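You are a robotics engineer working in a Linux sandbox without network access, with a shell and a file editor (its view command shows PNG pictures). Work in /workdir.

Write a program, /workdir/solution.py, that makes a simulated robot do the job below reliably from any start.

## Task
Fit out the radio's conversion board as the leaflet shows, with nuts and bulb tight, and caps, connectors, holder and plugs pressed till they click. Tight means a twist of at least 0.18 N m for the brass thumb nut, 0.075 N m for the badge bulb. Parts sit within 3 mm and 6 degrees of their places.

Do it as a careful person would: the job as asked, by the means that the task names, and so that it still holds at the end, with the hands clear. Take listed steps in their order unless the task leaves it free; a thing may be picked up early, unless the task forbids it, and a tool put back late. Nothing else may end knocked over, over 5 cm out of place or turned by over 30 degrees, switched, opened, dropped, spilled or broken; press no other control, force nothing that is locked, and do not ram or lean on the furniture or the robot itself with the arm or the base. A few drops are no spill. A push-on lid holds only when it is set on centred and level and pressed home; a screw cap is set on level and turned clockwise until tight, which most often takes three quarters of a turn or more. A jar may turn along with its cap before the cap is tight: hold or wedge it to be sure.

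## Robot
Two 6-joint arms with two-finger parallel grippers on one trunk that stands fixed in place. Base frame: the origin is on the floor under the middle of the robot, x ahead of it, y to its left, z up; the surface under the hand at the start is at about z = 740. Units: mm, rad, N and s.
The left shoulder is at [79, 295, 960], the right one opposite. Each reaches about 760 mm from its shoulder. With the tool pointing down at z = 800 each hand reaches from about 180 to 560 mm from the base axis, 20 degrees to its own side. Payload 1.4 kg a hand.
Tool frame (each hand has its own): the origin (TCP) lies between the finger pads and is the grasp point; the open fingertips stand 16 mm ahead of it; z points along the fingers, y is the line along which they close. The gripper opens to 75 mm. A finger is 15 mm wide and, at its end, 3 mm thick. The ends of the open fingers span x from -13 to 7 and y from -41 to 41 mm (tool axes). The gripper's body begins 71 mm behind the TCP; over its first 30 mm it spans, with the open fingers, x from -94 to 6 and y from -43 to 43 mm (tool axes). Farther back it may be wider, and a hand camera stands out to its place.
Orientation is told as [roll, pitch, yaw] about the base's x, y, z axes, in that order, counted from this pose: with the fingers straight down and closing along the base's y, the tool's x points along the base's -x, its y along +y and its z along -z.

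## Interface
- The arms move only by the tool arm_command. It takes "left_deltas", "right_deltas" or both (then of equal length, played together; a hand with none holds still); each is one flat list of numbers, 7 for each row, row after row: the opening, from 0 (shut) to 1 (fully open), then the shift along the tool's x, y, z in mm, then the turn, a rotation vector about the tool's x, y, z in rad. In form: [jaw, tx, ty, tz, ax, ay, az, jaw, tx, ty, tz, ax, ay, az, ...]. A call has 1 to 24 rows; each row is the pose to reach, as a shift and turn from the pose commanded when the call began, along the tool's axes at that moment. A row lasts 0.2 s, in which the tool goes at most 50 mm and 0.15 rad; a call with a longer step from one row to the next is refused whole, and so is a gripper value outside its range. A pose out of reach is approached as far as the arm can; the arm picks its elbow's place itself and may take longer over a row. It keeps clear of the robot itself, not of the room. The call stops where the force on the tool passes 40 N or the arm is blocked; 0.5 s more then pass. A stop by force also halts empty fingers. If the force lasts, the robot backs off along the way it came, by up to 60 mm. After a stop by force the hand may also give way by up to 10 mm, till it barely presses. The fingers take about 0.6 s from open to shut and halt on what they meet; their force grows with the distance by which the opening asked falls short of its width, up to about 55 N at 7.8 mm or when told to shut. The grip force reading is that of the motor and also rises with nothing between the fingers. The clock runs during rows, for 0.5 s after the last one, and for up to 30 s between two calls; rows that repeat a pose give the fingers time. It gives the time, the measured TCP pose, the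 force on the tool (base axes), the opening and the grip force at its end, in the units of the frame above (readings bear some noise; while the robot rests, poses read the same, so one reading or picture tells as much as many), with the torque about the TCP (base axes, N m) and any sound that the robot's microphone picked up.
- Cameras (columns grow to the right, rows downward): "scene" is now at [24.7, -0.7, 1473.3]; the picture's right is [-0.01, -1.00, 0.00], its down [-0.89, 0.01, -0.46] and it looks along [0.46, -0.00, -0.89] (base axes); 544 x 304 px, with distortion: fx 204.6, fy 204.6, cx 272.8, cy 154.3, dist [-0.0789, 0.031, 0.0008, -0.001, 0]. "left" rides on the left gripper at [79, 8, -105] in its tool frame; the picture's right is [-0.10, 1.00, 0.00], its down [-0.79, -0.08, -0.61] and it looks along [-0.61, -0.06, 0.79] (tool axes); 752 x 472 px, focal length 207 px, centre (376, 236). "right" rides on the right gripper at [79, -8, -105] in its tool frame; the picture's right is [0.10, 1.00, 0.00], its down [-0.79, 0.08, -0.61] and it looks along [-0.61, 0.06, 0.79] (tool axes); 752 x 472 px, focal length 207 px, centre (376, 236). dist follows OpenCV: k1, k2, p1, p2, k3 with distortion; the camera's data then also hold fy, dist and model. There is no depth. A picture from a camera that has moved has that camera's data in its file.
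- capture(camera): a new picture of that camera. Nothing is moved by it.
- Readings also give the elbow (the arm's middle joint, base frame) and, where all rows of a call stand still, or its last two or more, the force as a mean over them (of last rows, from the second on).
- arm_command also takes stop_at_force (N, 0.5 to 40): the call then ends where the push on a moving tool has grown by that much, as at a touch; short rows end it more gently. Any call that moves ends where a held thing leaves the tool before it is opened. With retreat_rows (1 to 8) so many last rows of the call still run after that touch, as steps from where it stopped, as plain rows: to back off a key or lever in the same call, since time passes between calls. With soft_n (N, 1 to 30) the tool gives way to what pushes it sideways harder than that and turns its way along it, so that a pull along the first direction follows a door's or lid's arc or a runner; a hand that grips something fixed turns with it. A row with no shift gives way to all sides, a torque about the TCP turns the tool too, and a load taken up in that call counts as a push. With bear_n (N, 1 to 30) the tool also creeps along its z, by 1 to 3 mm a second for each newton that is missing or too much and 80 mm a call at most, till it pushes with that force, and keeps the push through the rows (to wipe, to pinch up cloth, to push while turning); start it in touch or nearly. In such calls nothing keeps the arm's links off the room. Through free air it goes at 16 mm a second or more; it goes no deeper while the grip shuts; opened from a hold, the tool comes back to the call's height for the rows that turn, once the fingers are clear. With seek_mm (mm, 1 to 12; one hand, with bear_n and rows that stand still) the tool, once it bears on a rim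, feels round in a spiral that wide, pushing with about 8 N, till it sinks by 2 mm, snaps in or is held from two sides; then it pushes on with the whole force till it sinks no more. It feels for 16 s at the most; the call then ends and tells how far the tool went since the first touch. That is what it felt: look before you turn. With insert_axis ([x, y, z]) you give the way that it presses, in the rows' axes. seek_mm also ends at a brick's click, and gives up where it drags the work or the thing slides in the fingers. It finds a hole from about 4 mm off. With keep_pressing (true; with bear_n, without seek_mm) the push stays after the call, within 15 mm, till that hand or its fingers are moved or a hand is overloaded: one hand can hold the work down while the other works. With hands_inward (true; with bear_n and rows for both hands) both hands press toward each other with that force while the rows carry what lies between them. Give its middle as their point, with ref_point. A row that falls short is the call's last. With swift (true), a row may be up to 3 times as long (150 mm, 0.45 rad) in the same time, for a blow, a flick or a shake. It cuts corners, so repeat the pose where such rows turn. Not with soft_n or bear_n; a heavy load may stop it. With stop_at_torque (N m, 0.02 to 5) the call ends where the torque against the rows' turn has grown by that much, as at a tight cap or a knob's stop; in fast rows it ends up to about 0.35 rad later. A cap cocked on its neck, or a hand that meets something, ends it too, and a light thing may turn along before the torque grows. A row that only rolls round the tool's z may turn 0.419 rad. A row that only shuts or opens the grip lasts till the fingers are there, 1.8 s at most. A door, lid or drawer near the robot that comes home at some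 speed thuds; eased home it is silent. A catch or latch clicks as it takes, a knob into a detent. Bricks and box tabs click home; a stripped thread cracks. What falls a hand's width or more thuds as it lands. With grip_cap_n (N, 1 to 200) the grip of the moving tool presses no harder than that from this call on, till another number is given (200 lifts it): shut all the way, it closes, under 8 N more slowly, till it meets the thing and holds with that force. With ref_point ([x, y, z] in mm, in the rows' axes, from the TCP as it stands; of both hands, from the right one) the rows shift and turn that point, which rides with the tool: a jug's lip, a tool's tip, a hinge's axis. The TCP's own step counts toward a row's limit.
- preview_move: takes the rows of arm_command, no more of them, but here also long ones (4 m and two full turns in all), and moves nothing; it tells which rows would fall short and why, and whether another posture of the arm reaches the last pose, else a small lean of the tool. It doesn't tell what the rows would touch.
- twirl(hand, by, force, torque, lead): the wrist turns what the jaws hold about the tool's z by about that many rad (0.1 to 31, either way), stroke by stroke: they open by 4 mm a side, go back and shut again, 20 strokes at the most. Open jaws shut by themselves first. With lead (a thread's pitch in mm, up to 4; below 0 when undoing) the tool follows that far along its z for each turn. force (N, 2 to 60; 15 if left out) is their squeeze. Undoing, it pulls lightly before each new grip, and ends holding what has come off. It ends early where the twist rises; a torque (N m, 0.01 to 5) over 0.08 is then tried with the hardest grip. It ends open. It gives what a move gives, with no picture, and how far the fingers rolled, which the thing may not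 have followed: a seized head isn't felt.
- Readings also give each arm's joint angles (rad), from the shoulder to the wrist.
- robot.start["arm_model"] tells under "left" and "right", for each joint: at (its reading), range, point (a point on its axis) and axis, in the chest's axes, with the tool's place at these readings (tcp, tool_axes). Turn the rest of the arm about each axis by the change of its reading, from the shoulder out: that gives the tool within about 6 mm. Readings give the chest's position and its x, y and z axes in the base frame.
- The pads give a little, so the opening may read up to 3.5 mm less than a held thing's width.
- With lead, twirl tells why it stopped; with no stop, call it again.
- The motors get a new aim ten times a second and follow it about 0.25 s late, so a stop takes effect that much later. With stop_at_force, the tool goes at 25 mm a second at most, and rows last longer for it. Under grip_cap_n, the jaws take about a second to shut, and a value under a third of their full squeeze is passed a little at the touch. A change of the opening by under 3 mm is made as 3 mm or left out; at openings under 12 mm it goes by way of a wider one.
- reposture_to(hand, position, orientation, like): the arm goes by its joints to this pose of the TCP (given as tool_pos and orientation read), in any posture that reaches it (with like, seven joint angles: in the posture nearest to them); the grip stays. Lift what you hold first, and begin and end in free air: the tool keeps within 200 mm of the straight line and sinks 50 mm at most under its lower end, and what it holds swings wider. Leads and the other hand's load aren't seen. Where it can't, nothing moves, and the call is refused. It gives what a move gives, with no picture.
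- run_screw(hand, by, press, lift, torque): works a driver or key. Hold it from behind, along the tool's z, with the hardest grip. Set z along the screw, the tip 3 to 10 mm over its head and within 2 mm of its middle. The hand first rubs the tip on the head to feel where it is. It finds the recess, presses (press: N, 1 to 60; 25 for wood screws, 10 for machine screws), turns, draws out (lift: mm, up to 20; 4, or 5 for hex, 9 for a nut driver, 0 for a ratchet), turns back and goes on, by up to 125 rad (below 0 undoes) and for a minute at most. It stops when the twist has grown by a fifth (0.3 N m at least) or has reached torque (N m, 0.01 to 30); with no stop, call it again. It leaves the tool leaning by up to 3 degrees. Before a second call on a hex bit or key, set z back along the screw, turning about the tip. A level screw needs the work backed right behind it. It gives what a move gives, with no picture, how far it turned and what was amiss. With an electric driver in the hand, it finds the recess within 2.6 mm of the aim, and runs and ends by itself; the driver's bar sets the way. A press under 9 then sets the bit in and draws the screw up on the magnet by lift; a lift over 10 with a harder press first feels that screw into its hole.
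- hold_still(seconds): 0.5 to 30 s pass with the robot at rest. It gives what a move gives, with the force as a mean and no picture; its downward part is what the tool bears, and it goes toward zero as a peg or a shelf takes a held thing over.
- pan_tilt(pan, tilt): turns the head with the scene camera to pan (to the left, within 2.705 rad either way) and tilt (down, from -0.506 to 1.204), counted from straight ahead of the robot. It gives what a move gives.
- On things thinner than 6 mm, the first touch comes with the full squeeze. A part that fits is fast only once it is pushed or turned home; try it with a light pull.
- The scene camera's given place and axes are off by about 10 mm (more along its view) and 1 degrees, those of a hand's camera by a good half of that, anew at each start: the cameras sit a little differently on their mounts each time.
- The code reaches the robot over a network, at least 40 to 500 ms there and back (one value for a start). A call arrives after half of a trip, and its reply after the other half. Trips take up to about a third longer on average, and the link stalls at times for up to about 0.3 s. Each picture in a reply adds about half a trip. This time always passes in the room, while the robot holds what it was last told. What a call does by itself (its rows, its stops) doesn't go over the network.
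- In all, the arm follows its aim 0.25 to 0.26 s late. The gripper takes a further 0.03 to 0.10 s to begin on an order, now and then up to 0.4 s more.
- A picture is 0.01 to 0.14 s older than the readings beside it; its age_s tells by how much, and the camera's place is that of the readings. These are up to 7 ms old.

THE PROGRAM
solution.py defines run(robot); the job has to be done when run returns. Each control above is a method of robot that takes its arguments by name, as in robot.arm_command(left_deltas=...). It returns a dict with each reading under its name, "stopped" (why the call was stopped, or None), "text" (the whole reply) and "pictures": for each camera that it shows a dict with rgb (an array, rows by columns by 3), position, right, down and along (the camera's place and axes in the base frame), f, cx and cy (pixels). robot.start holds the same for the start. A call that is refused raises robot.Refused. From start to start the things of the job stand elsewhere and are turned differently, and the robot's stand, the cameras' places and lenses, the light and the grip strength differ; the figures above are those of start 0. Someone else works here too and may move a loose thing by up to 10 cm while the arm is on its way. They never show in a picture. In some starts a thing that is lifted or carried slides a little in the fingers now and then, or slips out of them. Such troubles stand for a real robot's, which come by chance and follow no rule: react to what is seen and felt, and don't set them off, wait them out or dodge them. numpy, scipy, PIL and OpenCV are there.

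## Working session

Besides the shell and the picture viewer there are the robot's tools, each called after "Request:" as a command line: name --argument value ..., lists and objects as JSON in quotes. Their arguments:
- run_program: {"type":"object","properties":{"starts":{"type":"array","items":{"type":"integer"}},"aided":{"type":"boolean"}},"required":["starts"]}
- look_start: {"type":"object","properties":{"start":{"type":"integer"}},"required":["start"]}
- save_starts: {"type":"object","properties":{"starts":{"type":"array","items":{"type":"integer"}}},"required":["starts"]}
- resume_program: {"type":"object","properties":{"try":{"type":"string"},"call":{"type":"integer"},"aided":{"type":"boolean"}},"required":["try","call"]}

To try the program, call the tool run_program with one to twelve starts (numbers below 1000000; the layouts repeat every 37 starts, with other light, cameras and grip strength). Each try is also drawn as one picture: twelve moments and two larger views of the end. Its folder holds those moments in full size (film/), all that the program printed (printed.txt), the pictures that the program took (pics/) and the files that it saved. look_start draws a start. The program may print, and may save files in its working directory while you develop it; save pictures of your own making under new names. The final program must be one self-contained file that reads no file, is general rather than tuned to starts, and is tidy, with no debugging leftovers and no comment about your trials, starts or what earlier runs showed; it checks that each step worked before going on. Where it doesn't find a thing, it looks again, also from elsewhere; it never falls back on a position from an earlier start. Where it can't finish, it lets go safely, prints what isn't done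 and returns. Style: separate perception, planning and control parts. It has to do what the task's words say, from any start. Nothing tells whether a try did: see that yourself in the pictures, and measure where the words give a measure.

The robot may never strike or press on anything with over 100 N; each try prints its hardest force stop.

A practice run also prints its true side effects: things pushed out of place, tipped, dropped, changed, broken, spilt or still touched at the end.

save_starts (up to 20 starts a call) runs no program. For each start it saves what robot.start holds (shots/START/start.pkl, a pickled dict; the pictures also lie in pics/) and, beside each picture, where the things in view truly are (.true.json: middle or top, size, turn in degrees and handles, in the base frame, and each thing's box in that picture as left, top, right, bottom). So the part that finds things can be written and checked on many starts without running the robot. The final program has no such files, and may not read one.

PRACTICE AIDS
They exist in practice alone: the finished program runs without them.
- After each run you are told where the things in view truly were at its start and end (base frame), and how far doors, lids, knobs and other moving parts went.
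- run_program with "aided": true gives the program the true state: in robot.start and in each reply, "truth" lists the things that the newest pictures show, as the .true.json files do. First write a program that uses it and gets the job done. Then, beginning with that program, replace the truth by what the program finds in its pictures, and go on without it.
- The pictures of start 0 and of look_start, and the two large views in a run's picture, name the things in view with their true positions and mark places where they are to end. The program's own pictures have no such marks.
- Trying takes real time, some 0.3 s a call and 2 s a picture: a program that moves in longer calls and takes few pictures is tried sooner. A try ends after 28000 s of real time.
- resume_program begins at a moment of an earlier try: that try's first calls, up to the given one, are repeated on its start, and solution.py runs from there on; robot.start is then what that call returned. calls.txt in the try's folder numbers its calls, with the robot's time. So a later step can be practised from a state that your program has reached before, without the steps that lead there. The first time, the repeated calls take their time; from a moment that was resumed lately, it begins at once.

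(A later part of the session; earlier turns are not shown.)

```bash
cd /workdir && cat src/g_control.py src/i_job.py
```

```text
# ======================================================================================
# Control: one hand
# ======================================================================================

class Hand:
    """Drives one arm so that its true tool, not its command, goes where it is sent."""
    STIFFNESS = np.array([370, 370, 370, 16, 16, 16]) * 1e3     # of the joints, N mm / rad
    ROW_SHIFT, ROW_TURN, ROWS = 42.0, 0.125, 22

    def __init__(self, robot, scene, arm):
        self.robot, self.scene, self.arm = robot, scene, arm
        self.aim, self.jaw, self.parked = self.told, 1.0, False
        self.held, self.leg = None, None
        self.force, self.moment, self.clicks = np.zeros(3), np.zeros(3), 0

    @property
    def told(self):
        return chain(self.arm.side, self.arm.q)[0]

    @property
    def balls(self):
        own = gripper_balls(max(self.arm.gap, self.jaw * FULL_GAP))
        if self.held is None:
            return own
        points = apply(self.held.local, self.held.kind.hull)
        return np.vstack([own, np.c_[points, np.zeros(len(points))]])

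    @property
    def parking(self):
        return pose(tool_axes(0.7 * self.arm.side, 0), (270, 480 * self.arm.side, 1000))

    @property
    def bears(self):
        """Whether the tool rests on something."""
        return self.force[2] > 7

    def grips(self, width):
        return self.jaw == 0 and max(width - 4.5, 4) < self.arm.gap < width + 1.5

    def _listen(self, reply):
        for sounds in re.findall("heard:(.*)", reply["text"]):
            self.clicks += len(re.findall("snap|click", sounds)) - sounds.count("pop")
        return reply

    def look(self):
        name = self.arm.name
        return self.scene.view_from(self.arm, self._listen(self.robot.capture(camera=name))["pictures"][name])

    def _send(self, aims, **options):
        """One call, a row for each aim. Tells whether a torque that was waited for ended it."""
        arm, rows = self.arm, []
        for aim in aims:
            rows += [self.jaw, *untwist(inv(self.aim) @ aim)]
        try:
            reply = self._listen(self.robot.arm_command(**{arm.name + "_deltas": list(map(float, rows))}, **options))
        except self.robot.Refused as refusal:
            raise Trouble(f"move refused: {refusal}")
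        self.force = np.array(reply.get(arm.name + "_mean force", reply[arm.name + "_force"]))
        self.moment = np.array(reply[arm.name + "_moment"])
        arm.moved_to(arm.told_pose(reply), self.force)
        arm.gap, self.parked = reply[arm.name + "_finger_gap"], False
        self.aim = self.told if reply["stopped"] else aims[-1]
        if reply["stopped"] and "torque grew" not in reply["stopped"]:
            raise Trouble(f"move stopped: {reply['stopped']}")
        return bool(reply["stopped"])

    def follow(self, readings, pace=1.0, trust=0.6, **options):
        """Runs through joint readings, easing in and out. The share `trust` of what the
        tool then falls short is made up for in all later moves."""
        readings = np.array([solve_joints(self.arm.side, self.aim)[0], *readings])
        tools = np.array([chain(self.arm.side, q)[0] for q in readings])
        steps = np.array([untwist(D) for D in inv(tools[:-1]) @ tools[1:]])
        rows = np.maximum(norm(steps[:, :3], axis=1) / self.ROW_SHIFT, norm(steps[:, 3:], axis=1) / self.ROW_TURN)
        along = np.r_[0, np.cumsum(np.maximum(rows, abs(np.diff(readings, axis=0)).max(1) / 0.2) + 1e-6)] / pace
        speeds = np.ones(int(along[-1] + 2.3) if along[-1] > 0.3 else 1)
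        speeds[[0, -1]] = 0.5, 0.2
        at = np.cumsum(speeds) / speeds.sum() * along[-1]
        route = np.array([np.interp(at, along, joint) for joint in readings.T]).T
        for part in np.array_split(route, (len(route) - 1) // self.ROWS + 1):
            if self._send([chain(self.arm.side, q)[0] for q in part], **options):
                return True
        self.aim = self.aim @ twist(trust * (not self.bears) * untwist(inv(self.aim) @ self.told))
        return False

    def _pushing(self, q, push, point=(0, 0, 0)):
        """The aim with which the soft joints, held at q, push down at a point of the tool frame."""
        tool, points, axes = chain(self.arm.side, q)
        return q + push * (np.cross(apply(tool, point) - points, -UP) * axes).sum(1) / self.STIFFNESS

    def trace(self, tools, pace, trust=0.0, push=0.0, **options):
        return self.follow([self._pushing(self.arm.joints_for(M), push) for M in tools], pace, trust, **options)

    def glide(self, target, pace=0.5, trust=0.6):
        """Takes the tool straight to the target."""
        self.trace(line(self.arm.pose, target), pace, trust)

    def rise(self, height, pace=0.4):
        """Lifts the tool, as straight as the arm's reach allows."""
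        self.glide(self.arm.within_reach(shifted(self.arm.pose, height * UP)), pace)

    def withdraw(self):
        """Draws the open fingers back from a part, and up."""
        M = self.arm.pose
        self.glide(self.arm.within_reach(shifted(M, 16 * UP - 16 * M[:3, 2])), 0.4)

    def settle(self, target, point=(0, 0, 0), tolerance=1.1):
        """Comes down on the target, and hops till a point of the tool frame is within the
        tolerance. Always arriving from above keeps the joints' friction the same.
        Where it rests on something, it aims a little higher."""
        for _ in range(4):
            if self.bears:
                target = shifted(target, 1.5 * UP)
            elif norm((apply(target, point) - apply(self.arm.pose, point)) * (1, 1, 0.7)) < tolerance:
                break
            self.trace([shifted(target, 5 * UP), target], 0.12, 0.6)

    def press(self, point, way, limit=28.0):
        """Pushes down at a point of the tool frame, harder and harder, till a click is heard
        or the tool has gone that way; then it eases off. True after a click."""
        q, clicks, floor = solve_joints(self.arm.side, self.aim)[0], self.clicks, self.arm.pose[2, 3] - way
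        for push in np.arange(6, 2.2 * limit, 5):
            self._send([chain(self.arm.side, self._pushing(q, f, point))[0] for f in (push - 2.5, push, push, push)])
            if self.clicks > clicks or self.force[2] > limit or self.arm.pose[2, 3] < floor:
                break
        self.trace([self.arm.pose], 0.4)
        return self.clicks > clicks

    def open(self, gap):
        self.jaw = min(gap / FULL_GAP, 1.0)
        self._send([self.aim], grip_cap_n=200)

    def close(self, force):
        self.jaw = 0.0
        self._send([self.aim] * 2, grip_cap_n=force)


# ======================================================================================
# The job
# ======================================================================================

@dataclass(eq=False)
class Place:
    """Where the leaflet wants a part: on the board, or on the part in another place."""
    kind: Kind
    on: object
    at: tuple
    part: Thing = None
    turns: float = 0.0      # how far the part has been screwed in
    fast: bool = False      # clicked home or screwed tight

    @property
    def host(self):
        return self.on.part if isinstance(self.on, Place) else self.on

    @property
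    def pose(self):
        return self.host.pose @ pose(p=self.at)

    @property
    def height(self):
        """How far over its seat the part should stand by now."""
        thread = self.kind.thread
        return max(self.kind.stop - self.turns * thread.pitch, 0) if thread else 0.0

    @property
    def done(self):
        return self.part is not None and (self.fast or not (self.kind.clicks or self.kind.thread))


def leaflet_steps(board):
    amp, holder = Place(AMP, board, (*AMP_AT, BOARD_TOP + 14)), Place(HOLDER, board, (*SEAT_AT, 16))
    posts = [AMP_AT + xy for xy in AMP_HOLES]
    return [*[Place(SPACER, board, (*xy, BOARD_TOP)) for xy in posts], amp,
            *[Place(CAP, board, (*xy, BOARD_TOP + 14 + PCB)) for xy in posts],
            *[Place(TERMINAL, amp, (*xy, PCB)) for xy in SOCKETS_AT],
            Place(SUPPLY, board, (*TRAY_AT, BOARD_TOP)), Place(BAR, board, (*TRAY_AT, BOARD_TOP + 32)),
            *[Place(NUT, board, (*xy, BOARD_TOP + 44)) for xy in STUDS_AT],
            Place(PLUG, amp, (*JACK_AT, 4)),
            *[Place(LEVER, board, (*xy, BOARD_TOP)) for xy in CLIPS_AT],
            holder, Place(BULB, holder, (0, 0, 27))]


class Job:
    """Works through the leaflet."""
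    TRIES = 8

    def __init__(self, robot):
        self.fitter = Fitter(robot)
        self.scene, self.planner = self.fitter.scene, self.fitter.planner
        self.places = leaflet_steps(self.scene.board)

    def attempt(self, action, *args):
        """Does a step; after trouble, gets the hands clear and tries it another way."""
        self.planner.setbacks.clear()
        for n in range(self.TRIES):
            try:
                return action(*args)
            except Trouble:
                self.fitter.recover()
                if n == self.TRIES - 1:
                    raise

    def choose(self, place):
        """A loose part for the place; it is looked for if none is known."""
        kind, scene = place.kind, self.scene
        if not scene.loose(kind):
            lost = [t.middle for t in scene.parts if t.kind is kind and not t.known]
            self.fitter.search(kind, scene.cord_end if kind is PLUG else [*lost, place.pose[:3, 3]][0])
        return min(scene.loose(kind),
                   key=lambda t: norm(t.middle - place.pose[:3, 3]) / 1000 + 2 * self.planner.blur(()))

    def plan(self, find_leg, thing, *goal):
        """A leg for the thing; if there seems to be none, its surroundings get a closer look."""
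        try:
            return find_leg(thing, *goal)
        except Trouble:
            self.scene.survey(self.fitter.observe(thing.middle, 100 + thing.kind.radius))
            raise

    def gather(self):
        """Fetches forward the far parts behind the board, before its fittings bar the way."""
        board = self.scene.board.pose[:3, 3]
        for thing in [t for t in self.scene.parts if t.loose and t.kind not in (SPACER, AMP, SUPPLY, STAND)]:
            far = min(norm((thing.middle - shoulder(side))[:2]) for side in (1, -1)) > 560
            if thing.loose and far and thing.middle[0] > board[0] + 60 and abs(thing.middle[1] - board[1]) < 170:
                self.fitter.lay(self.fitter.pick(thing, self.plan(self.planner.haul, thing)))

    def clear_cord(self, place):
        """Lifts the plug over the studs on to the mat if the cord has come to lie along the supply."""
        plug = self.choose(place)
        if (plug.middle - self.scene.cord_end) @ self.scene.board.pose[:3, 0] > 0:
            hand = self.fitter.pick(plug, self.plan(self.planner.haul, plug))
            hand.rise(100)
            self.fitter.lay(hand)

    def fetch(self, place):
        """Gives a hand that holds a part as the place needs it."""
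        thing = self.choose(place)
        for _ in range(6):
            if thing.kind in (CAP, TERMINAL):
                self.fitter.inspect(thing)
            leg = self.plan(self.planner.next_leg, thing, place.pose)
            hand = self.fitter.pick(thing, leg)
            if leg.lean is not None:
                return hand
            self.fitter.lay(hand, leg.end)
            if not thing.loose:
                thing = self.choose(place)
        raise Trouble(f"the {place.kind.name} cannot be turned the right way")

    def confirm(self, place):
        """Checks by sight that the part stands in its place."""
        thing, kind, scene = place.part, place.kind, self.scene
        for view in self.fitter.views_of(thing):
            scene.track_board(view)
            seat = shifted(aligned(kind, place.pose, thing.pose), place.height * UP)
            thing.put(seat, [1, 1, 2, DEG, DEG, DEG], place.host)
            seen = scene.track(view, thing, share=0.4)
            if seen and abs(thing.middle - apply(seat, kind.middle)).max() < 2.8 or place.fast:
                return
        place.part, place.turns = None, 0.0
        thing.forget()
        raise Trouble(f"the {kind.name} is not in its place")

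    def fit(self, place):
        if place.part is None:
            place.fast = self.fitter.set_in(self.fetch(place), place)
        self.confirm(place)
        if place.kind.clicks and not place.fast:
            place.fast = any(self.fitter.press_home(place, force) for force in (28, 36))
        if place.kind.clicks and not place.fast:
            self.confirm(place)
            place.fast = place.part.pose[2, 3] < place.pose[2, 3] + 0.9
            if not place.fast:
                place.part.hand_to(None)
                place.part = None
                raise Trouble(f"the {place.kind.name} does not click")
        if not place.kind.thread:
            place.part.constrain(aligned(place.kind, place.pose, place.part.pose),
                                 [0.7, 0.7, 0.1, 0.1 * DEG, 0.1 * DEG, DEG], against=place.host)

    def run_down(self, place):
        """Screws a nut down to just over the bar, which would tip if it were clamped at one end."""
        self.fitter.screw(place, (place.height - 1.3) / place.kind.thread.pitch)

    def tighten(self, place):
        place.fast = self.fitter.screw(place, place.height / place.kind.thread.pitch + 3)
        if not place.fast:
            raise Trouble(f"the {place.kind.name} does not get tight")

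    def steps(self):
        nuts, (plug,) = ([p for p in self.places if p.kind is kind] for kind in (NUT, PLUG))
        yield from ((step,) for step in (self.fitter.find_board, self.fitter.explore, self.gather))
        for place in self.places:
            yield self.fit, place
            if place.kind is SUPPLY:
                yield self.clear_cord, plug
            if place is nuts[0]:
                yield self.run_down, place
            elif place.kind.thread:
                yield self.tighten, place
            if place is nuts[1]:
                yield from ((self.tighten, nut) for nut in nuts)

    def run(self):
        for action, *args in self.steps():
            try:
                self.attempt(action, *args)
            except Trouble as trouble:
                if action not in (self.gather, self.clear_cord):
                    print(f"Stopped: {trouble}.")
                    break
        for hand in self.fitter.hands.values():
            with suppress(Trouble):
                self.fitter.park(hand)
        left = [place.kind.name for place in self.places if not place.done]
        print(f"Not done: {', '.join(left)}." if left else "The board is fitted out.")


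def run(robot):
    Job(robot).run()
```

```bash
cd /workdir && cat src/h_skills.py
```

```text
# ======================================================================================
# Control: handling parts
# ======================================================================================

class Fitter:
    """Looks, picks, lays, sets in, presses and screws with either hand."""
    PECKS = 8

    def __init__(self, robot):
        self.robot, self.scene = robot, Scene(robot.start)
        self.planner = Planner(self.scene)
        self.hands = {arm: Hand(robot, self.scene, arm) for arm in self.scene.arms.values()}
        self.finger_views = dict.fromkeys(self.hands, 0)

    # ---- travelling and looking

    def park(self, hand):
        if not hand.parked:
            hand.jaw = 1.0
            hand.follow(self.planner.path(hand.arm, hand.parking, hand.balls))
            hand.parked = True

    def travel(self, hand, target):
        for other in self.hands.values():
            if other is not hand:
                self.park(other)
        if hand.held and hand.held.kind is SUPPLY and (way := self.planner.lead_in(hand.arm, target, hand.balls, hand.held)):
            hand.follow(way, 0.5)
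        hand.follow(self.planner.path(hand.arm, target, hand.balls))

    def come_over(self, hand, target):
        """Goes to target(), a pose on the board, after a look from above the board's fittings."""
        for _ in range(3):
            meant = target()
            self.travel(hand, self.planner.raised(hand.arm, meant, hand.balls, TABLE + STUD_TOP + 10))
            view = hand.look()
            seen = self.scene.track_board(view)
            if hand.held:
                self.scene.track_held(view, hand.held)
            if seen is False:
                raise Trouble("the board is not where it was")
            if norm(target()[:3, 3] - meant[:3, 3]) < 8:
                return hand.glide(target(), 0.4)
        raise Trouble("the board does not keep still")

    def observe(self, point, distance, arm=None, sight=-UP):
        arm, tool = self.planner.viewpoint(point, distance, arm, sight)
        hand = self.hands[arm]
        hand.jaw = 1.0
        self.travel(hand, tool)
        view = hand.look()
        if self.finger_views[arm] < 4:
            self.finger_views[arm] += bool(self.scene.track_fingers(view))
        return view

    def views_of(self, thing):
        """Pictures of a thing: first from where a hand is, then from two sides."""
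        hand = min(self.hands.values(), key=lambda h: norm(h.arm.pose[:3, 3] - thing.middle))
        yield hand.look()
        for side in (1, -1):
            yield self.observe(thing.middle, 110 + 1.5 * thing.kind.radius, sight=unit(np.array([0.3, 0.5 * side, -1])))

    def find_board(self):
        for hand in self.hands.values():
            if self.scene.board.known:
                self.park(hand)
            else:
                hand.follow([hand.arm.reach(hand.parking)[0]])
                hand.parked = True
        for pan, tilt in ((0, 1.0), (0.15, 0.85), (-0.15, 1.15)):
            self.robot.pan_tilt(pan=pan, tilt=tilt)
            if self.scene.overview(self.robot.capture(camera="scene")["pictures"]["scene"]):
                return
        raise Trouble("the board is not to be seen")

    def regain_board(self):
        """Looks for the board from above after it was missed, in the end with the head camera."""
        for side in (1, -1):
            sight = unit(np.array([0.35, 0.5 * side, -1]))
            if self.scene.track_board(self.observe(self.scene.board.middle, 290, sight=sight)):
                return
        self.find_board()

    def _outlooks(self, arm):
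        return self.scene.board.pose[:3, 3] + np.array(
            [(-130, 100, 0), (-90, 280, 0), (80, 280, 0), (-60, 400, 0)]) * (1, arm.side, 1)

    def explore(self):
        """Looks over the board and the whole mat with both hands."""
        scene = self.scene
        for arm in self.hands:
            for attempt in range(5):
                sight = unit(np.array([0.35, 0.5 * arm.side * (-1) ** attempt, -1]))
                if scene.track_board(self.observe(scene.board.middle, 270, arm, sight)) and attempt:
                    break
            for point in self._outlooks(arm):
                scene.survey(self.observe(point, 270, arm))

    def search(self, kind, near):
        """Looks from `near` outward till a loose thing of the kind is found."""
        around = near * (1, 1, 0) + TABLE * UP + np.array([(0, 0, 0), (-70, 0, 0), (40, 70, 0), (40, -70, 0)])
        farther = np.vstack([*map(self._outlooks, self.hands), self.scene.board.pose[:3, 3]])
        for point in [*around, *sorted(farther, key=lambda p: norm(p - near))]:
            with suppress(Trouble):
                self.scene.survey(self.observe(point, 180 if norm(point - near) < 100 else 250))
            if self.scene.loose(kind):
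                return
        raise Trouble(f"no {kind.name} is to be found")

    def inspect(self, thing):
        """Takes a close look from above, to be sure which way round a small part lies."""
        for distance in (100, 85):
            if thing.known and thing.grain > 0.62:
                self.scene.survey(self.observe(thing.middle, distance), 1.0)
        if not thing.known:
            raise Trouble(f"the {thing.kind.name} is not where it was")

    # ---- taking and leaving

    def pick(self, thing, leg):
        scene, hand, kind = self.scene, self.hands[leg.arm], thing.kind

        def grasp():
            return aligned(kind, squared(thing), leg.start) @ leg.grasp

        hand.jaw = min(leg.gap / FULL_GAP, 1.0)
        self.travel(hand, shifted(grasp(), 30 * UP))
        view = hand.look()
        scene.track_around(view, thing)
        if not (scene.track(view, thing, 0.5, 0.6, 12) or scene.track(view, thing, 3)):
            thing.known = False
            scene.survey(view)
            raise Trouble(f"the {kind.name} is not where it was")
        if not self.planner.can_take(hand.arm, grasp(), leg.gap, thing):
            raise Trouble(f"the {kind.name} cannot be taken as planned")
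        hand.glide(shifted(grasp(), 16 * UP))
        hand.glide(shifted(grasp(), 0.5 * UP), 0.25)
        view = hand.look()
        scene.track_around(view, thing)
        scene.track(view, thing, 0.2)
        hand.settle(grasp(), tolerance=1.4)
        if hand.bears:
            raise Trouble(f"the fingers do not get down round the {kind.name}")
        hand.close(kind.squeeze)
        leg.start = aligned(kind, squared(thing), leg.start)
        scene.mat |= scene.footprint(thing, 10)
        self._take_hold(hand, thing, leg)
        for plug in scene.loose(PLUG) if kind is SUPPLY else ():
            plug.forget()
        hand.rise(25)
        if not hand.grips(leg.width):
            raise Trouble(f"the {kind.name} is not held right")
        scene.track_held(hand.look(), thing)
        return hand

    @staticmethod
    def _take_hold(hand, thing, leg):
        """Follows how the closing fingers have turned and centred a part."""
        tool, pinched = hand.arm.pose, leg.width is None
        if pinched:
            turned = in_line(thing.kind, leg.start, leg.start @ leg.grasp, hand.arm.gap)
            thing.local = turned @ inv(leg.start) @ thing.pose
            leg.grasp, leg.width = inv(turned) @ leg.start @ leg.grasp, hand.arm.gap + 1
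        thing.hand_to(hand.arm)
        hand.held, hand.leg = thing, leg
        thing.loosen([0.4, 3, 0.4, 5 * DEG, 1 * DEG, 5 * DEG], tool[:3, :3])
        thing.constrain(tool @ inv(leg.grasp), [99, 0.1, 99, 0.4 * DEG, 99, 0.4 * DEG], tool[:3, :3], hand.arm)
        if pinched:
            thing.loosen([3, 3, 2, 4 * DEG, 4 * DEG, 10 * DEG])

    @staticmethod
    def let_go(hand, host=None):
        hand.held.hand_to(host)
        hand.held = None
        hand.open(hand.arm.gap + RELEASE_PLAY + 1.5)
        hand.withdraw()

    def lay(self, hand, where=None):
        """Sets the held part down at a pose on the mat, and sees how it comes to rest."""
        scene, thing = self.scene, hand.held
        if where is None:
            where = self.planner.resting_place(thing, hand.leg)

        def tool(height):
            level = where @ hand.leg.grasp
            part = level @ thing.local
            M = shifted(level, apply(where, thing.kind.middle) - apply(part, thing.kind.middle))
            under = min(apply(M @ thing.local, thing.kind.corners)[:, 2].min(), lowest(M, gripper_balls(hand.arm.gap)))
            return shifted(M, (height + scene.floor_under(M[:3, 3]) - under) * UP)

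        self.travel(hand, tool(20))
        view = hand.look()
        scene.track_board(view)
        if not hand.grips(hand.arm.gap):
            raise Trouble(f"the {thing.kind.name} has slipped")
        scene.track_held(view, thing)
        hand.glide(tool(4), 0.25)
        hand.glide(tool(0.3), 0.1)
        self.let_go(hand)
        thing.put(settled(thing.kind, thing.pose, scene.floor_under(thing.middle)),
                  [3, 3, 0.2, 0.6 * DEG, 0.6 * DEG, 6 * DEG])
        view = hand.look()
        if not scene.track(view, thing):
            thing.known = False
            scene.survey(view)

    def recover(self):
        """Gets both hands empty and clear, whatever went wrong."""
        self.planner.setbacks.append(max(self.hands.values(), key=lambda hand: not hand.parked).arm.pose)
        for hand in self.hands.values():
            if hand.held and hand.arm.gap > 4:
                with suppress(Trouble):
                    hand.rise(hand.held.kind.entry + 8, 0.2)
                    self.lay(hand)
            if hand.held:
                hand.held.forget()
                hand.held = None
            if not hand.parked:
                with suppress(Trouble):
                    hand.open(max(hand.arm.gap + RELEASE_PLAY, 20))
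                    hand.glide(self.planner.raised(hand.arm, hand.arm.pose, hand.balls, TABLE + 50), 0.3)
        if self.scene.board_missed:
            with suppress(Trouble):
                self.regain_board()

    # ---- fitting

    def set_in(self, hand, place):
        """Lowers the held part into its place and lets go; tells whether it clicked. Where it
        lands on the rim, it is lifted and tried again where the opening most likely is."""
        thing, kind = hand.held, place.kind

        def goal():
            return aligned(kind, place.pose, hand.leg.end) @ hand.leg.lean

        def tool(height, aside=(0, 0)):
            return shifted(goal(), (*aside, height)) @ inv(thing.local)

        def offset():
            return thing.pose[:3, 3] - goal()[:3, 3]

        self.come_over(hand, lambda: tool(kind.entry + 12))
        self._sight(hand, place)
        search = RimSearch(kind.capture, thing.doubt(place.host, thing.pose[:3, 3])[:2, :2])
        for _ in range(self.PECKS):
            if not self.planner.can_take(hand.arm, tool(kind.stop), hand.leg.width, thing):
                raise Trouble(f"the {kind.name} cannot be set in as it is held")
            hand.glide(tool(kind.entry + 3, search.aim), 0.15)
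            self._sight(hand, place)
            hand.settle(tool(kind.entry + 3, search.aim), thing.local[:3, 3])
            clicks, tried = hand.clicks, offset()[:2]
            free_way = kind.entry - kind.stop
            hand.glide(tool(kind.entry - min(free_way + 2.5, 8), search.aim), 0.12, 0)
            if free_way < 3 or offset()[2] < kind.entry - min(5, 0.4 * kind.entry):
                if free_way > 7:
                    hand.glide(tool(kind.stop - 1.5, search.aim), 0.15, 0)
                if kind.clicks and hand.clicks == clicks:
                    hand.press(thing.local[:3, 3], offset()[2] + 4)
                if hand.clicks == clicks:
                    self._sight(hand, place)
                inside = min(kind.entry - 2, 5) if kind.clicks else kind.stop + 0.3 * free_way + 1
                if hand.clicks > clicks or offset()[2] < inside:
                    place.part = thing
                    self.let_go(hand, place.host)
                    return hand.clicks > clicks
            search.missed(tried)
            hand.glide(tool(kind.entry + 7, search.aim), 0.2, 0)
        raise Trouble(f"the {kind.name} does not go in")

    def _sight(self, hand, place):
        """Sees where the held part and its place are."""
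        scene, view = self.scene, hand.look()
        seen = scene.track_board(view)
        for thing in scene.things:
            if thing.parent is scene.board and (thing.kind is AMP or thing is place.host):
                seen = scene.track(view, thing, 0.15, 0.45, 16) or scene.track(view, thing, 1) or seen
        if seen is False:
            raise Trouble("the board is not where it was")
        if not hand.grips(hand.leg.width):
            raise Trouble(f"the {place.kind.name} has slipped")
        scene.track_held(view, hand.held)

    def press_home(self, place, force):
        """Presses a part that stands in its place with the shut fingertips; True on a click."""
        thing = place.part
        arm, poke, point = self.planner.poke(thing, place.pose)
        hand = self.hands[arm]

        def tool(height):
            return shifted(place.pose @ poke, (thing.pose[2, 3] - place.pose[2, 3] + height) * UP)

        self.travel(hand, tool(30))
        hand.close(20)
        self.come_over(hand, lambda: tool(12))
        self.scene.track(hand.look(), thing)
        hand.settle(tool(4), point)
        clicks = hand.clicks
        hand.glide(tool(-2), 0.1, 0)
        clicked = hand.clicks > clicks or hand.press(point, place.kind.stop + 5, force)
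        hand.rise(25)
        return clicked

    def screw(self, place, turns):
        """Turns a part clockwise, stroke by stroke; True if it is tight within so many turns."""
        scene, thing, thread = self.scene, place.part, place.kind.thread
        arm, stroke, width = self.planner.stroke(thing, place.pose)
        hand, sweep = self.hands[arm], (len(stroke) - 1) * STROKE_STEP / (2 * np.pi)

        def tools(height=0.0):
            return shifted(place.pose @ stroke, (place.height + height) * UP)

        hand.jaw = (width + STROKE_PLAY) / FULL_GAP
        self.come_over(hand, lambda: tools(20)[0])
        goal, firmness, frictions = place.turns + turns, 0, []
        for n in count():
            if n % 4 == 0:
                scene.track_board(hand.look())
                hand.glide(tools(3 if n else 8)[0], 0.2)
                hand.settle(tools()[0], tolerance=1.4)
            hand.close(thread.squeeze)
            if not hand.grips(width):
                raise Trouble(f"the {thing.kind.name} is not between the fingers")
            push = thread.push * (place.height < thread.pitch)
            stopped = hand.trace(tools(-0.7)[1:], 0.4 if firmness else 1.0, push=push, stop_at_torque=thread.limit)
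            reached = int(norm(tools()[:, :3, :3] - arm.pose[:3, :3], axis=(1, 2)).argmin())
            place.turns += sweep * reached / (len(stroke) - 1)
            hard = stopped and reached <= 2 or n > 0 and hand.moment[2] - np.mean(frictions) > thread.tight
            firmness = firmness + 1 + hard if stopped or hard else 0
            if push:
                hand.trace(tools()[reached:reached + 1], 0.5)
            hand.open(width + STROKE_PLAY)
            if firmness >= 3 or place.turns >= goal and not firmness:
                hand.rise(25)
                return firmness >= 3
            hand.trace(tools()[reached::-1], 1.1)
            frictions.append(np.clip(-hand.moment[2], 0, 0.1))
```

```bash
cd /workdir && cat src/d_vision.py
```

```text
# ======================================================================================
# Perception: reading pictures
# ======================================================================================

def log_colour(rgb):
    return np.log(np.asarray(rgb, "f4") + 20)


class View:
    """A picture, white-balanced on the mat, and the pose of its camera."""

    def __init__(self, picture, camera):
        self.camera, self.dist = camera, picture.get("dist")
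        self.f = np.array([picture["f"], picture.get("fy", picture["f"])])
        self.centre = np.array([picture["cx"], picture["cy"]])
        rgb = picture["rgb"].astype("f4")
        self.size = np.array(rgb.shape[1::-1])
        r, g, b = (coarse := rgb[::4, ::4].reshape(-1, 3)).T
        teal = coarse[(g > 1.15 * r) & (b > 1.15 * r) & (abs(b - g) < 0.25 * g) & (g > 45)]
        if len(teal) > 200:
            rgb *= MAT / np.median(teal, axis=0)
        self.log = log_colour(rgb)

    @property
    def eye(self):
        return self.camera[:3, 3]

    def project(self, points):
        p = (points - self.eye) @ self.camera[:3, :3]
        xy = p[..., :2] / np.maximum(p[..., 2:], 1e-3)
        if self.dist is not None:
            r2 = np.minimum((xy ** 2).sum(-1, keepdims=True), 4)
            xy = xy * (1 + self.dist[0] * r2 + self.dist[1] * r2 ** 2)
        return self.centre + self.f * xy

    def rays(self, uv):
        xy = (uv - self.centre) / self.f
        return unit(np.concatenate([xy, np.ones_like(xy[..., :1])], -1) @ self.camera[:3, :3].T)

    def on_level(self, uv, z):
        rays = self.rays(uv)
        return self.eye + rays * (z - self.eye[2]) / np.minimum(rays[..., 2:], -1e-3)

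    def shows(self, uv, margin=4):
        return ((uv > margin) & (uv < self.size - margin)).all(-1)

    def sample(self, uv):
        u, v = np.moveaxis(uv - 0.5, -1, 0).astype("f4")
        return cv2.remap(self.log, u, v, cv2.INTER_LINEAR, borderMode=cv2.BORDER_REPLICATE)

    def pixel_size(self, point):
        return max((point - self.eye) @ self.camera[:3, 2], 20) / self.f[0]


def cast(eye, rays, bodies):
    """Range, colour and index of the body (-1 for the mat) that each ray meets first."""
    depth = np.full(len(rays), np.inf)
    colour, which = np.tile(np.array(MAT, float), (len(rays), 1)), np.full(len(rays), -1)
    for index, (solids, M) in enumerate(bodies):
        origin, local = (eye - M[:3, 3]) @ M[:3, :3], rays @ M[:3, :3]
        middles = np.array([s.middle for s in solids]) - origin
        outside = (middles ** 2).sum(1) - [s.radius ** 2 for s in solids]
        near = middles @ local.T > np.where(outside > 0, np.sqrt(abs(outside)), -np.inf)[:, None]
        for k in np.flatnonzero(near.any(1)):
            solid, i = solids[k], np.flatnonzero(near[k])
            t, normals = solid.hit(origin, local[i])
            first = t < depth[i]
            i = i[first]
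            depth[i], which[i] = t[first], index
            colour[i] = solid.looks(rays[i], normals[first] @ M[:3, :3].T)
    return depth, colour, which


class Edges:
    """Points on the visible edges of bodies[0], and how well the picture matches the
    expected change of colour across each at shifts of up to `reach` pixels. Shadows upset
    the colours: a change of the right shape but another colour counts by `leniency`."""
    HALF = 7
    TAPER = np.hanning(2 * HALF + 3)[2:-2] ** 0.5

    def __init__(self, view, bodies, reach, leniency=0.0):
        self.view, self.leniency, self.count = view, leniency, 0
        points, along = self._visible_points(bodies)
        if not len(points):
            return
        uv = view.project(points)
        tangent = unit(view.project(points + 0.1 * along) - uv)
        normal = tangent[:, ::-1] * (1, -1)
        rays = view.rays(self._across(uv, normal, self.HALF))
        colours = cast(view.eye, rays.reshape(-1, 3), bodies)[1].reshape(rays.shape)
        expected = np.diff(log_colour(ndimage.gaussian_filter1d(colours, 1.3, 1, mode="nearest")),
                           axis=1) * self.TAPER[:, None]
        plain = norm(expected[:, self.HALF - 2:self.HALF + 1], axis=(1, 2)) > 0.045
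        self.points, self.uv, self.normal = points[plain], uv[plain], normal[plain]
        self.count, self.shifts = len(self.uv), np.arange(-int(2 * reach), int(2 * reach) + 1) / 2
        if self.count:
            self._match(expected[plain], tangent[plain])

    def _visible_points(self, bodies):
        view, (solids, M) = self.view, bodies[0]
        eye = apply(inv(M), view.eye)
        dots = [d for s in solids if s.sharp
                for d in s.outline(eye, 2.8 * view.pixel_size(apply(M, s.middle)))]
        if not dots:
            return [], []
        points = apply(M, np.vstack([d[0] for d in dots]))
        along = np.vstack([d[1] for d in dots]) @ M[:3, :3].T
        sight = points - view.eye
        seen = view.shows(view.project(points))
        seen[seen] = cast(view.eye, unit(sight[seen]), bodies)[0] > norm(sight[seen], axis=1) - 0.7
        return points[seen], along[seen]

    @staticmethod
    def _across(uv, normal, half):
        return uv[:, None] + (np.arange(-half, half)[:, None] + 0.5) / 2 * normal[:, None]

    def _match(self, expected, tangent):
        line = self._across(self.uv, self.normal, self.HALF + len(self.shifts) // 2)
        seen = np.diff(sum(self.view.sample(line + a * tangent[:, None]) for a in (-1, 0, 1)) / 3, axis=1)
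        windows = np.lib.stride_tricks.sliding_window_view(seen, 2 * self.HALF - 1, axis=1)
        size = norm(expected, axis=(1, 2))[:, None]
        shape = np.linalg.svd(expected, full_matrices=False)[0][:, :, 0] * self.TAPER
        self.response = np.maximum(np.einsum("nsck,nkc->ns", windows, expected * self.TAPER[:, None]) / size,
                                   self.leniency * norm(np.einsum("nsck,nk->nsc", windows, shape), axis=2))
        energy = np.einsum("nsck,nsck,k->ns", windows, windows, self.TAPER ** 2)
        self.likeness = self.response / np.sqrt(energy + ((0.25 - 0.15 * self.leniency) * size) ** 2 + 0.03 ** 2)

    def peaks(self, near, width):
        """For each point the best match close to the shift `near`: its shift and quality."""
        r, rows = self.response, np.arange(self.count)
        quality = np.zeros_like(r)
        quality[:, 1:-1] = self.likeness[:, 1:-1] ** 2 * (r[:, 1:-1] >= np.maximum(r[:, :-2], r[:, 2:]))
        k = (quality * np.exp(-0.5 * ((self.shifts - near[:, None]) / width) ** 2)).argmax(1)
        k = k.clip(1, len(self.shifts) - 2)
        a, b, c = (r[rows, k + i] for i in (-1, 0, 1))
        return (self.shifts[k] + 0.25 * np.clip((a - c) / np.minimum(a - 2 * b + c, -1e-6), -1, 1),
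                quality[rows, k])

    def best_shift(self):
        """The shifts of all points under the best slide and turn of the whole outline."""
        reach = self.shifts[-1]
        step = max(reach / 12, 0.75)
        votes = ndimage.gaussian_filter1d(self.likeness ** 3, 1.6 * step, axis=1)
        line = np.arange(-reach, reach + 0.1, step)
        slides = np.stack(np.meshgrid(line, line), -1).reshape(-1, 2) @ self.normal.T
        arm = self.uv - self.uv.mean(0)
        turn = arm[:, 0] * self.normal[:, 1] - arm[:, 1] * self.normal[:, 0]
        trials = np.vstack([slides + turn * a * min(2 * step / (abs(turn).max() + 1), 0.1)
                            for a in (0, -1, 1, -2, 2, -3, 3)])
        k = np.clip(np.round(2 * (trials + reach)).astype(int), 0, len(self.shifts) - 1)
        return trials[votes[np.arange(self.count), k].sum(1).argmax()]

    def share(self, good):
        """The share of good points, with extra weight on the direction that has the fewest."""
        weights = (self.normal @ rot("z", np.arange(12) * 15 * DEG)[:, :2, 0].T) ** 2 + 1e-3
        return (good.mean() + (good @ weights / weights.sum(0)).min()) / 2

    def jacobian(self, centre):
        """Shift of each point in pixels for a twist of the body about `centre`."""
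        R = self.view.camera[:3, :3]
        p = (self.points - self.view.eye) @ R
        pull = np.c_[self.normal, -(self.normal * p[:, :2]).sum(1) / p[:, 2]] * self.view.f[0] / p[:, 2:]
        return np.c_[pull @ R.T, np.cross(self.points - centre, pull @ R.T)]


@dataclass
class Fit:
    """The outcome of fitting a model to a picture, as a twist from where it was expected."""
    move: np.ndarray
    H: np.ndarray
    g: np.ndarray
    count: int
    share: float        # of the edge points that were found
    surprise: float     # the squared size of the move, in spreads


def search_reach(view, centre, size, spread):
    """How many pixels the edges of a body of that size may lie from where they are expected."""
    doubt = np.sqrt(np.trace(spread[:3, :3]) / 2 + np.trace(spread[3:, 3:]) * size ** 2 / 4)
    return max(2.5 * doubt / view.pixel_size(centre), 2.5)


def fit_model(view, moving, fixed, centre, spread, reach, move=np.zeros(6), leniency=0.0):
    """Fits moving[0] under the prior `spread` of its twist; the other bodies only hide it."""
    prior = inv(spread)
    for rounds_left in range(6, -1, -1):
        step = twist(move, centre)
        edges = Edges(view, [(s, step @ M) for s, M in moving] + fixed, reach, leniency)
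        if edges.count < 8:
            return None
        J, before = edges.jacobian(apply(step, centre)), move
        shift = edges.best_shift() if reach > 4.5 else np.zeros(edges.count)
        for width in np.geomspace(reach / 2.2, max(reach / 12, 0.5), 8):
            found, quality = edges.peaks(shift, 1.5 * width)
            weight = quality / (1 + ((found - shift) / width) ** 2) ** 2 / 0.5 ** 2
            H, g = J.T @ (J * weight[:, None]), J.T @ (weight * (found + J @ before))
            move = np.linalg.solve(H + prior, g)
            shift = J @ (move - before)
        good = (quality > 0.35) & (abs(found - shift) < 0.9)
        if not rounds_left or reach <= 2.5 and (abs(shift).max() < 0.7 or good.mean() < 0.25):
            return Fit(move, H, g, edges.count, edges.share(good), move @ prior @ move)
        reach = max(reach / 2.5, 2.5)


def picture_noise(view, thing):
    """What a fit cannot tell for flaws of model and picture: a twist about the middle."""
    pixel, sight = view.pixel_size(thing.middle), thing.middle - view.eye
    angle = 0.3 * pixel / thing.kind.radius
    noise = np.diag([(0.15 * pixel) ** 2] * 3 + [angle ** 2] * 3)
    noise[:3, :3] += np.outer(sight, sight) * (angle * (5 if thing.held else 1)) ** 2
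    return noise


def plan_view(view, z, cell=4.0):
    """The picture laid out on the level z: log colours and the (x, y) of each cell."""
    xy = np.stack(np.meshgrid(np.arange(120, 900, cell), np.arange(-520, 560, cell), indexing="ij"), -1)
    uv = view.project(np.dstack([xy, np.full(xy.shape[:2], z)]))
    return view.sample(uv) * view.shows(uv, 0)[..., None], xy


def find_outline(view, z, evidence, template, yaws):
    """The level pose at which template(x, y) agrees best with evidence(red, green, blue)."""
    plan, xy = plan_view(view, z)
    field = np.pad(evidence(*np.moveaxis(plan, -1, 0)).astype("f4"), 60)
    cells = np.stack(np.meshgrid(*[np.arange(-60, 61) * 4.0] * 2, indexing="ij"), -1)
    best = -np.inf, None
    for R in rot("z", yaws):
        pattern = template(*np.moveaxis(cells @ R[:2, :2], -1, 0)).astype("f4")
        score = cv2.matchTemplate(field, pattern / abs(pattern).sum(), cv2.TM_CCORR)
        at = np.unravel_index(score.argmax(), score.shape)
        if score[at] > best[0]:
            best = score[at], pose(R, (*xy[at], TABLE))
    return best


def brown(r, g, b):
    """1 for the colour of the board, -1 for that of the mat."""
    return 1.0 * ((r - g > 0.12) & (r - g < 0.5) & (g - b > 0.25)) - (g - r > 0.08)


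def rough_move(view, M, spread):
    """Of the twists within `spread`, the one after which the rim of a board at M runs best
    between brown and mat. Each round draws from the best of the round before."""
    ticks, ones = np.linspace(-0.9, 0.9, 12), np.ones(12)
    rim = np.vstack([np.c_[ticks, ones], np.c_[ticks, -ones], np.c_[ones, ticks], np.c_[-ones, ticks]])
    points = np.array([[np.c_[rim * (BOARD.high[:2] + way * by), np.full(len(rim), 10)] for by in (12, 22, 40)]
                       for way in (-1, 1)]) - BOARD.middle
    evidence = np.pad(brown(*np.moveaxis(view.log, -1, 0)), 1)
    dice, mean, scatter = np.random.default_rng(0), np.zeros(6), 2.5 * spread
    for draws in (4000, 1000, 1000, 1000, 1000):
        moves = dice.multivariate_normal(mean, scatter, draws)
        moved = pose(Rotation.from_rotvec(moves[:, 3:]).as_matrix() @ M[:3, :3], moves[:, :3] + apply(M, BOARD.middle))
        u, v = np.clip(view.project(apply(moved, points.reshape(-1, 3))) + 1, 0, view.size + 1).astype(int).T
        inner, outer = evidence[v, u].reshape(2, -1, draws)
        score = ((inner > 0) & (outer < 0)).mean(0) - 0.5 * (inner < 0).mean(0)
        best = moves[np.argsort(0.003 * (moves @ inv(spread) * moves).sum(1) - score)[:30]]
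        mean, scatter = best[:10].mean(0), np.cov(best.T) + 0.003 * spread
    return mean


def find_board(view):
    """The board by its brown face on the mat, turned so that the white seat is in its place."""
    def face(x, y):
        beyond = np.maximum(abs(x) - 130, abs(y) - 95)
        return 1.0 * (beyond < 0) - 2.0 * ((beyond > 0) & (beyond < 20))

    score, M = find_outline(view, TABLE + BOARD_TOP, brown, face, np.arange(0, 180, 3) * DEG)
    around = np.mgrid[-20:21:4, -20:21:4, 27:28].reshape(3, -1).T + (*SEAT_AT, 0)
    ways = [M, M @ pose(rot("z", np.pi))]
    return score, max(ways, key=lambda W: view.sample(view.project(apply(W, around))[None])[..., 2].mean())


def find_leaflet(view):
    """The leaflet by the pale strip along its foot."""
    def pale(r, g, b):
        return 1.0 * ((r > g - 0.03) & (g - b < 0.25) & (b > log_colour(100))) - (g - r > 0.08)

    def foot(x, y):
        beyond = np.maximum(-x, abs(y) - 215)
        return 1.0 * ((beyond < 0) & (x < 40)) - 1.5 * ((beyond > 0) & (beyond < 20) & (x < 30))

    return find_outline(view, TABLE, pale, foot, np.arange(-16, 17, 2) * DEG)


def mismatch(log, colour):
    """How unlike a colour each pixel is, from 0 to 1; shading counts for little."""
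    expected = log_colour(colour)
    d = log - expected
    vivid = np.ptp(expected, axis=-1)
    hue = ((d[..., 0] - d[..., 1]) ** 2 + (d[..., 2] - d[..., 1]) ** 2) / (0.13 + 0.3 * vivid) ** 2
    light = np.maximum(abs(d.mean(-1) + 0.12) - 0.4, 0) ** 2 / 0.25 ** 2
    return np.minimum(hue + light, 1)


def unlike_mat(log):
    return np.minimum(mismatch(log, MAT), mismatch(log, SHADED_MAT))


def silhouette(view, bodies, grow):
    """The pixels that the bodies cover, and `grow` more all round."""
    mask = np.zeros(view.size[::-1], "u1")
    for solids, M in bodies:
        for solid in solids:
            corners = apply(M, solid.corners)
            ahead = (corners - view.eye) @ view.camera[:3, 2]
            corners += np.outer(np.maximum(8 - ahead, 0), view.camera[:3, 2])
            if solid.bulky and ahead.max() > 8:
                outline = cv2.convexHull((8 * view.project(corners) - 4).astype("i4"))
                cv2.fillConvexPoly(mask, outline, 1, shift=3)
    return cv2.dilate(mask, np.ones((2 * grow + 1,) * 2, "u1")) > 0


def blobs(mask):
    """The pixel centres of each patch of a mask."""
    mask = cv2.morphologyEx(mask.astype("u1"), cv2.MORPH_CLOSE, np.ones((3, 3), "u1"))
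    labels, _ = ndimage.label(ndimage.binary_opening(mask, np.ones((2, 2))), np.ones((3, 3)))
    for n, (rows, columns) in enumerate(ndimage.find_objects(labels), 1):
        v, u = np.nonzero(labels[rows, columns] == n)
        if len(u) >= 12:
            yield np.c_[u + columns.start, v + rows.start] + 0.5


def guess_poses(view, kind, blob, hidden, floor):
    """Resting poses whose silhouettes overlap the blob, as (overlap, pose), the best first."""
    centre = blob.mean(0)
    spot = view.on_level(centre, floor + min(kind.high - kind.low) / 2)
    spread = view.project(spot + kind.radius * np.vstack([np.eye(3), -np.eye(3)])) - centre
    half = 1.15 * norm(spread, axis=0) / np.sqrt(2) + 1
    cell = np.maximum(half / 15, 0.7)
    uv = centre + np.mgrid[-15:16, -15:16].reshape(2, -1).T * cell
    rays, area = view.rays(uv), len(blob) / cell.prod()
    field = np.zeros(hidden.shape, "f4")
    field[blob[:, 1].astype(int), blob[:, 0].astype(int)] = 1
    shape = [s for s in kind.solids if s.bulky and s.sharp]
    guesses = []
    for rank, rest in enumerate(kind.rests):
        turns = kind.turns if abs(rest[2, 2]) > 0.5 else 1
        for n, yaw in enumerate(np.arange(0, 360 / turns, 15) if turns else [0]):
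            R = rot("z", yaw * DEG) @ rest
            M = kind.resting(R, spot[:2], floor)
            covered = uv[cast(view.eye, rays, [(shape, M)])[2] == 0]
            if n == 0 and not 0.25 < area / (len(covered) + 1) < 3:
                break
            z = apply(M, kind.middle)[2]
            slide = view.on_level(centre, z) - view.on_level(covered.mean(0), z)
            u, v = np.clip(covered + centre - covered.mean(0), 0, view.size - 1).astype(int).T
            common = field[v, u].sum()
            overlap = common / (area + len(covered) - 0.7 * hidden[v, u].sum() - common)
            guesses.append((overlap - 0.06 * (rank > 0), shifted(M, slide)))
    return sorted(guesses, key=lambda guess: -guess[0])


def shading_error(view, thing_body, others, points):
    """What is left between picture and model around the points, once the brightness of the
    body and of its ground are matched."""
    uv = view.project(points)
    low, high = uv.min(0) - 2, uv.max(0) + 2
    cell = max((high - low).max() / 70, 0.5)
    grid = np.dstack(np.meshgrid(*[np.arange(a, b, cell) for a, b in zip(low, high)]))
    _, colour, which = cast(view.eye, view.rays(grid).reshape(-1, 3), [thing_body] + others)
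    blur = (0.7 / cell, 0.7 / cell, 0)
    inside = ndimage.gaussian_filter((which == 0).reshape(grid.shape[:2] + (1,)).astype("f4"), blur)
    left = view.sample(grid) - log_colour(ndimage.gaussian_filter(colour.reshape(grid.shape[:2] + (3,)), blur))
    ramp = (grid - grid.mean((0, 1))) / (high - low)
    terms = np.dstack([inside, 1 - inside, ramp * (1 - inside)]).reshape(-1, 4)
    left = left.reshape(-1, 3)
    left = left - terms @ np.linalg.lstsq(terms, left, rcond=None)[0]
    return np.minimum(((left - 0.6 * left.mean(1, keepdims=True)) ** 2).sum(1), 0.1).mean()
```

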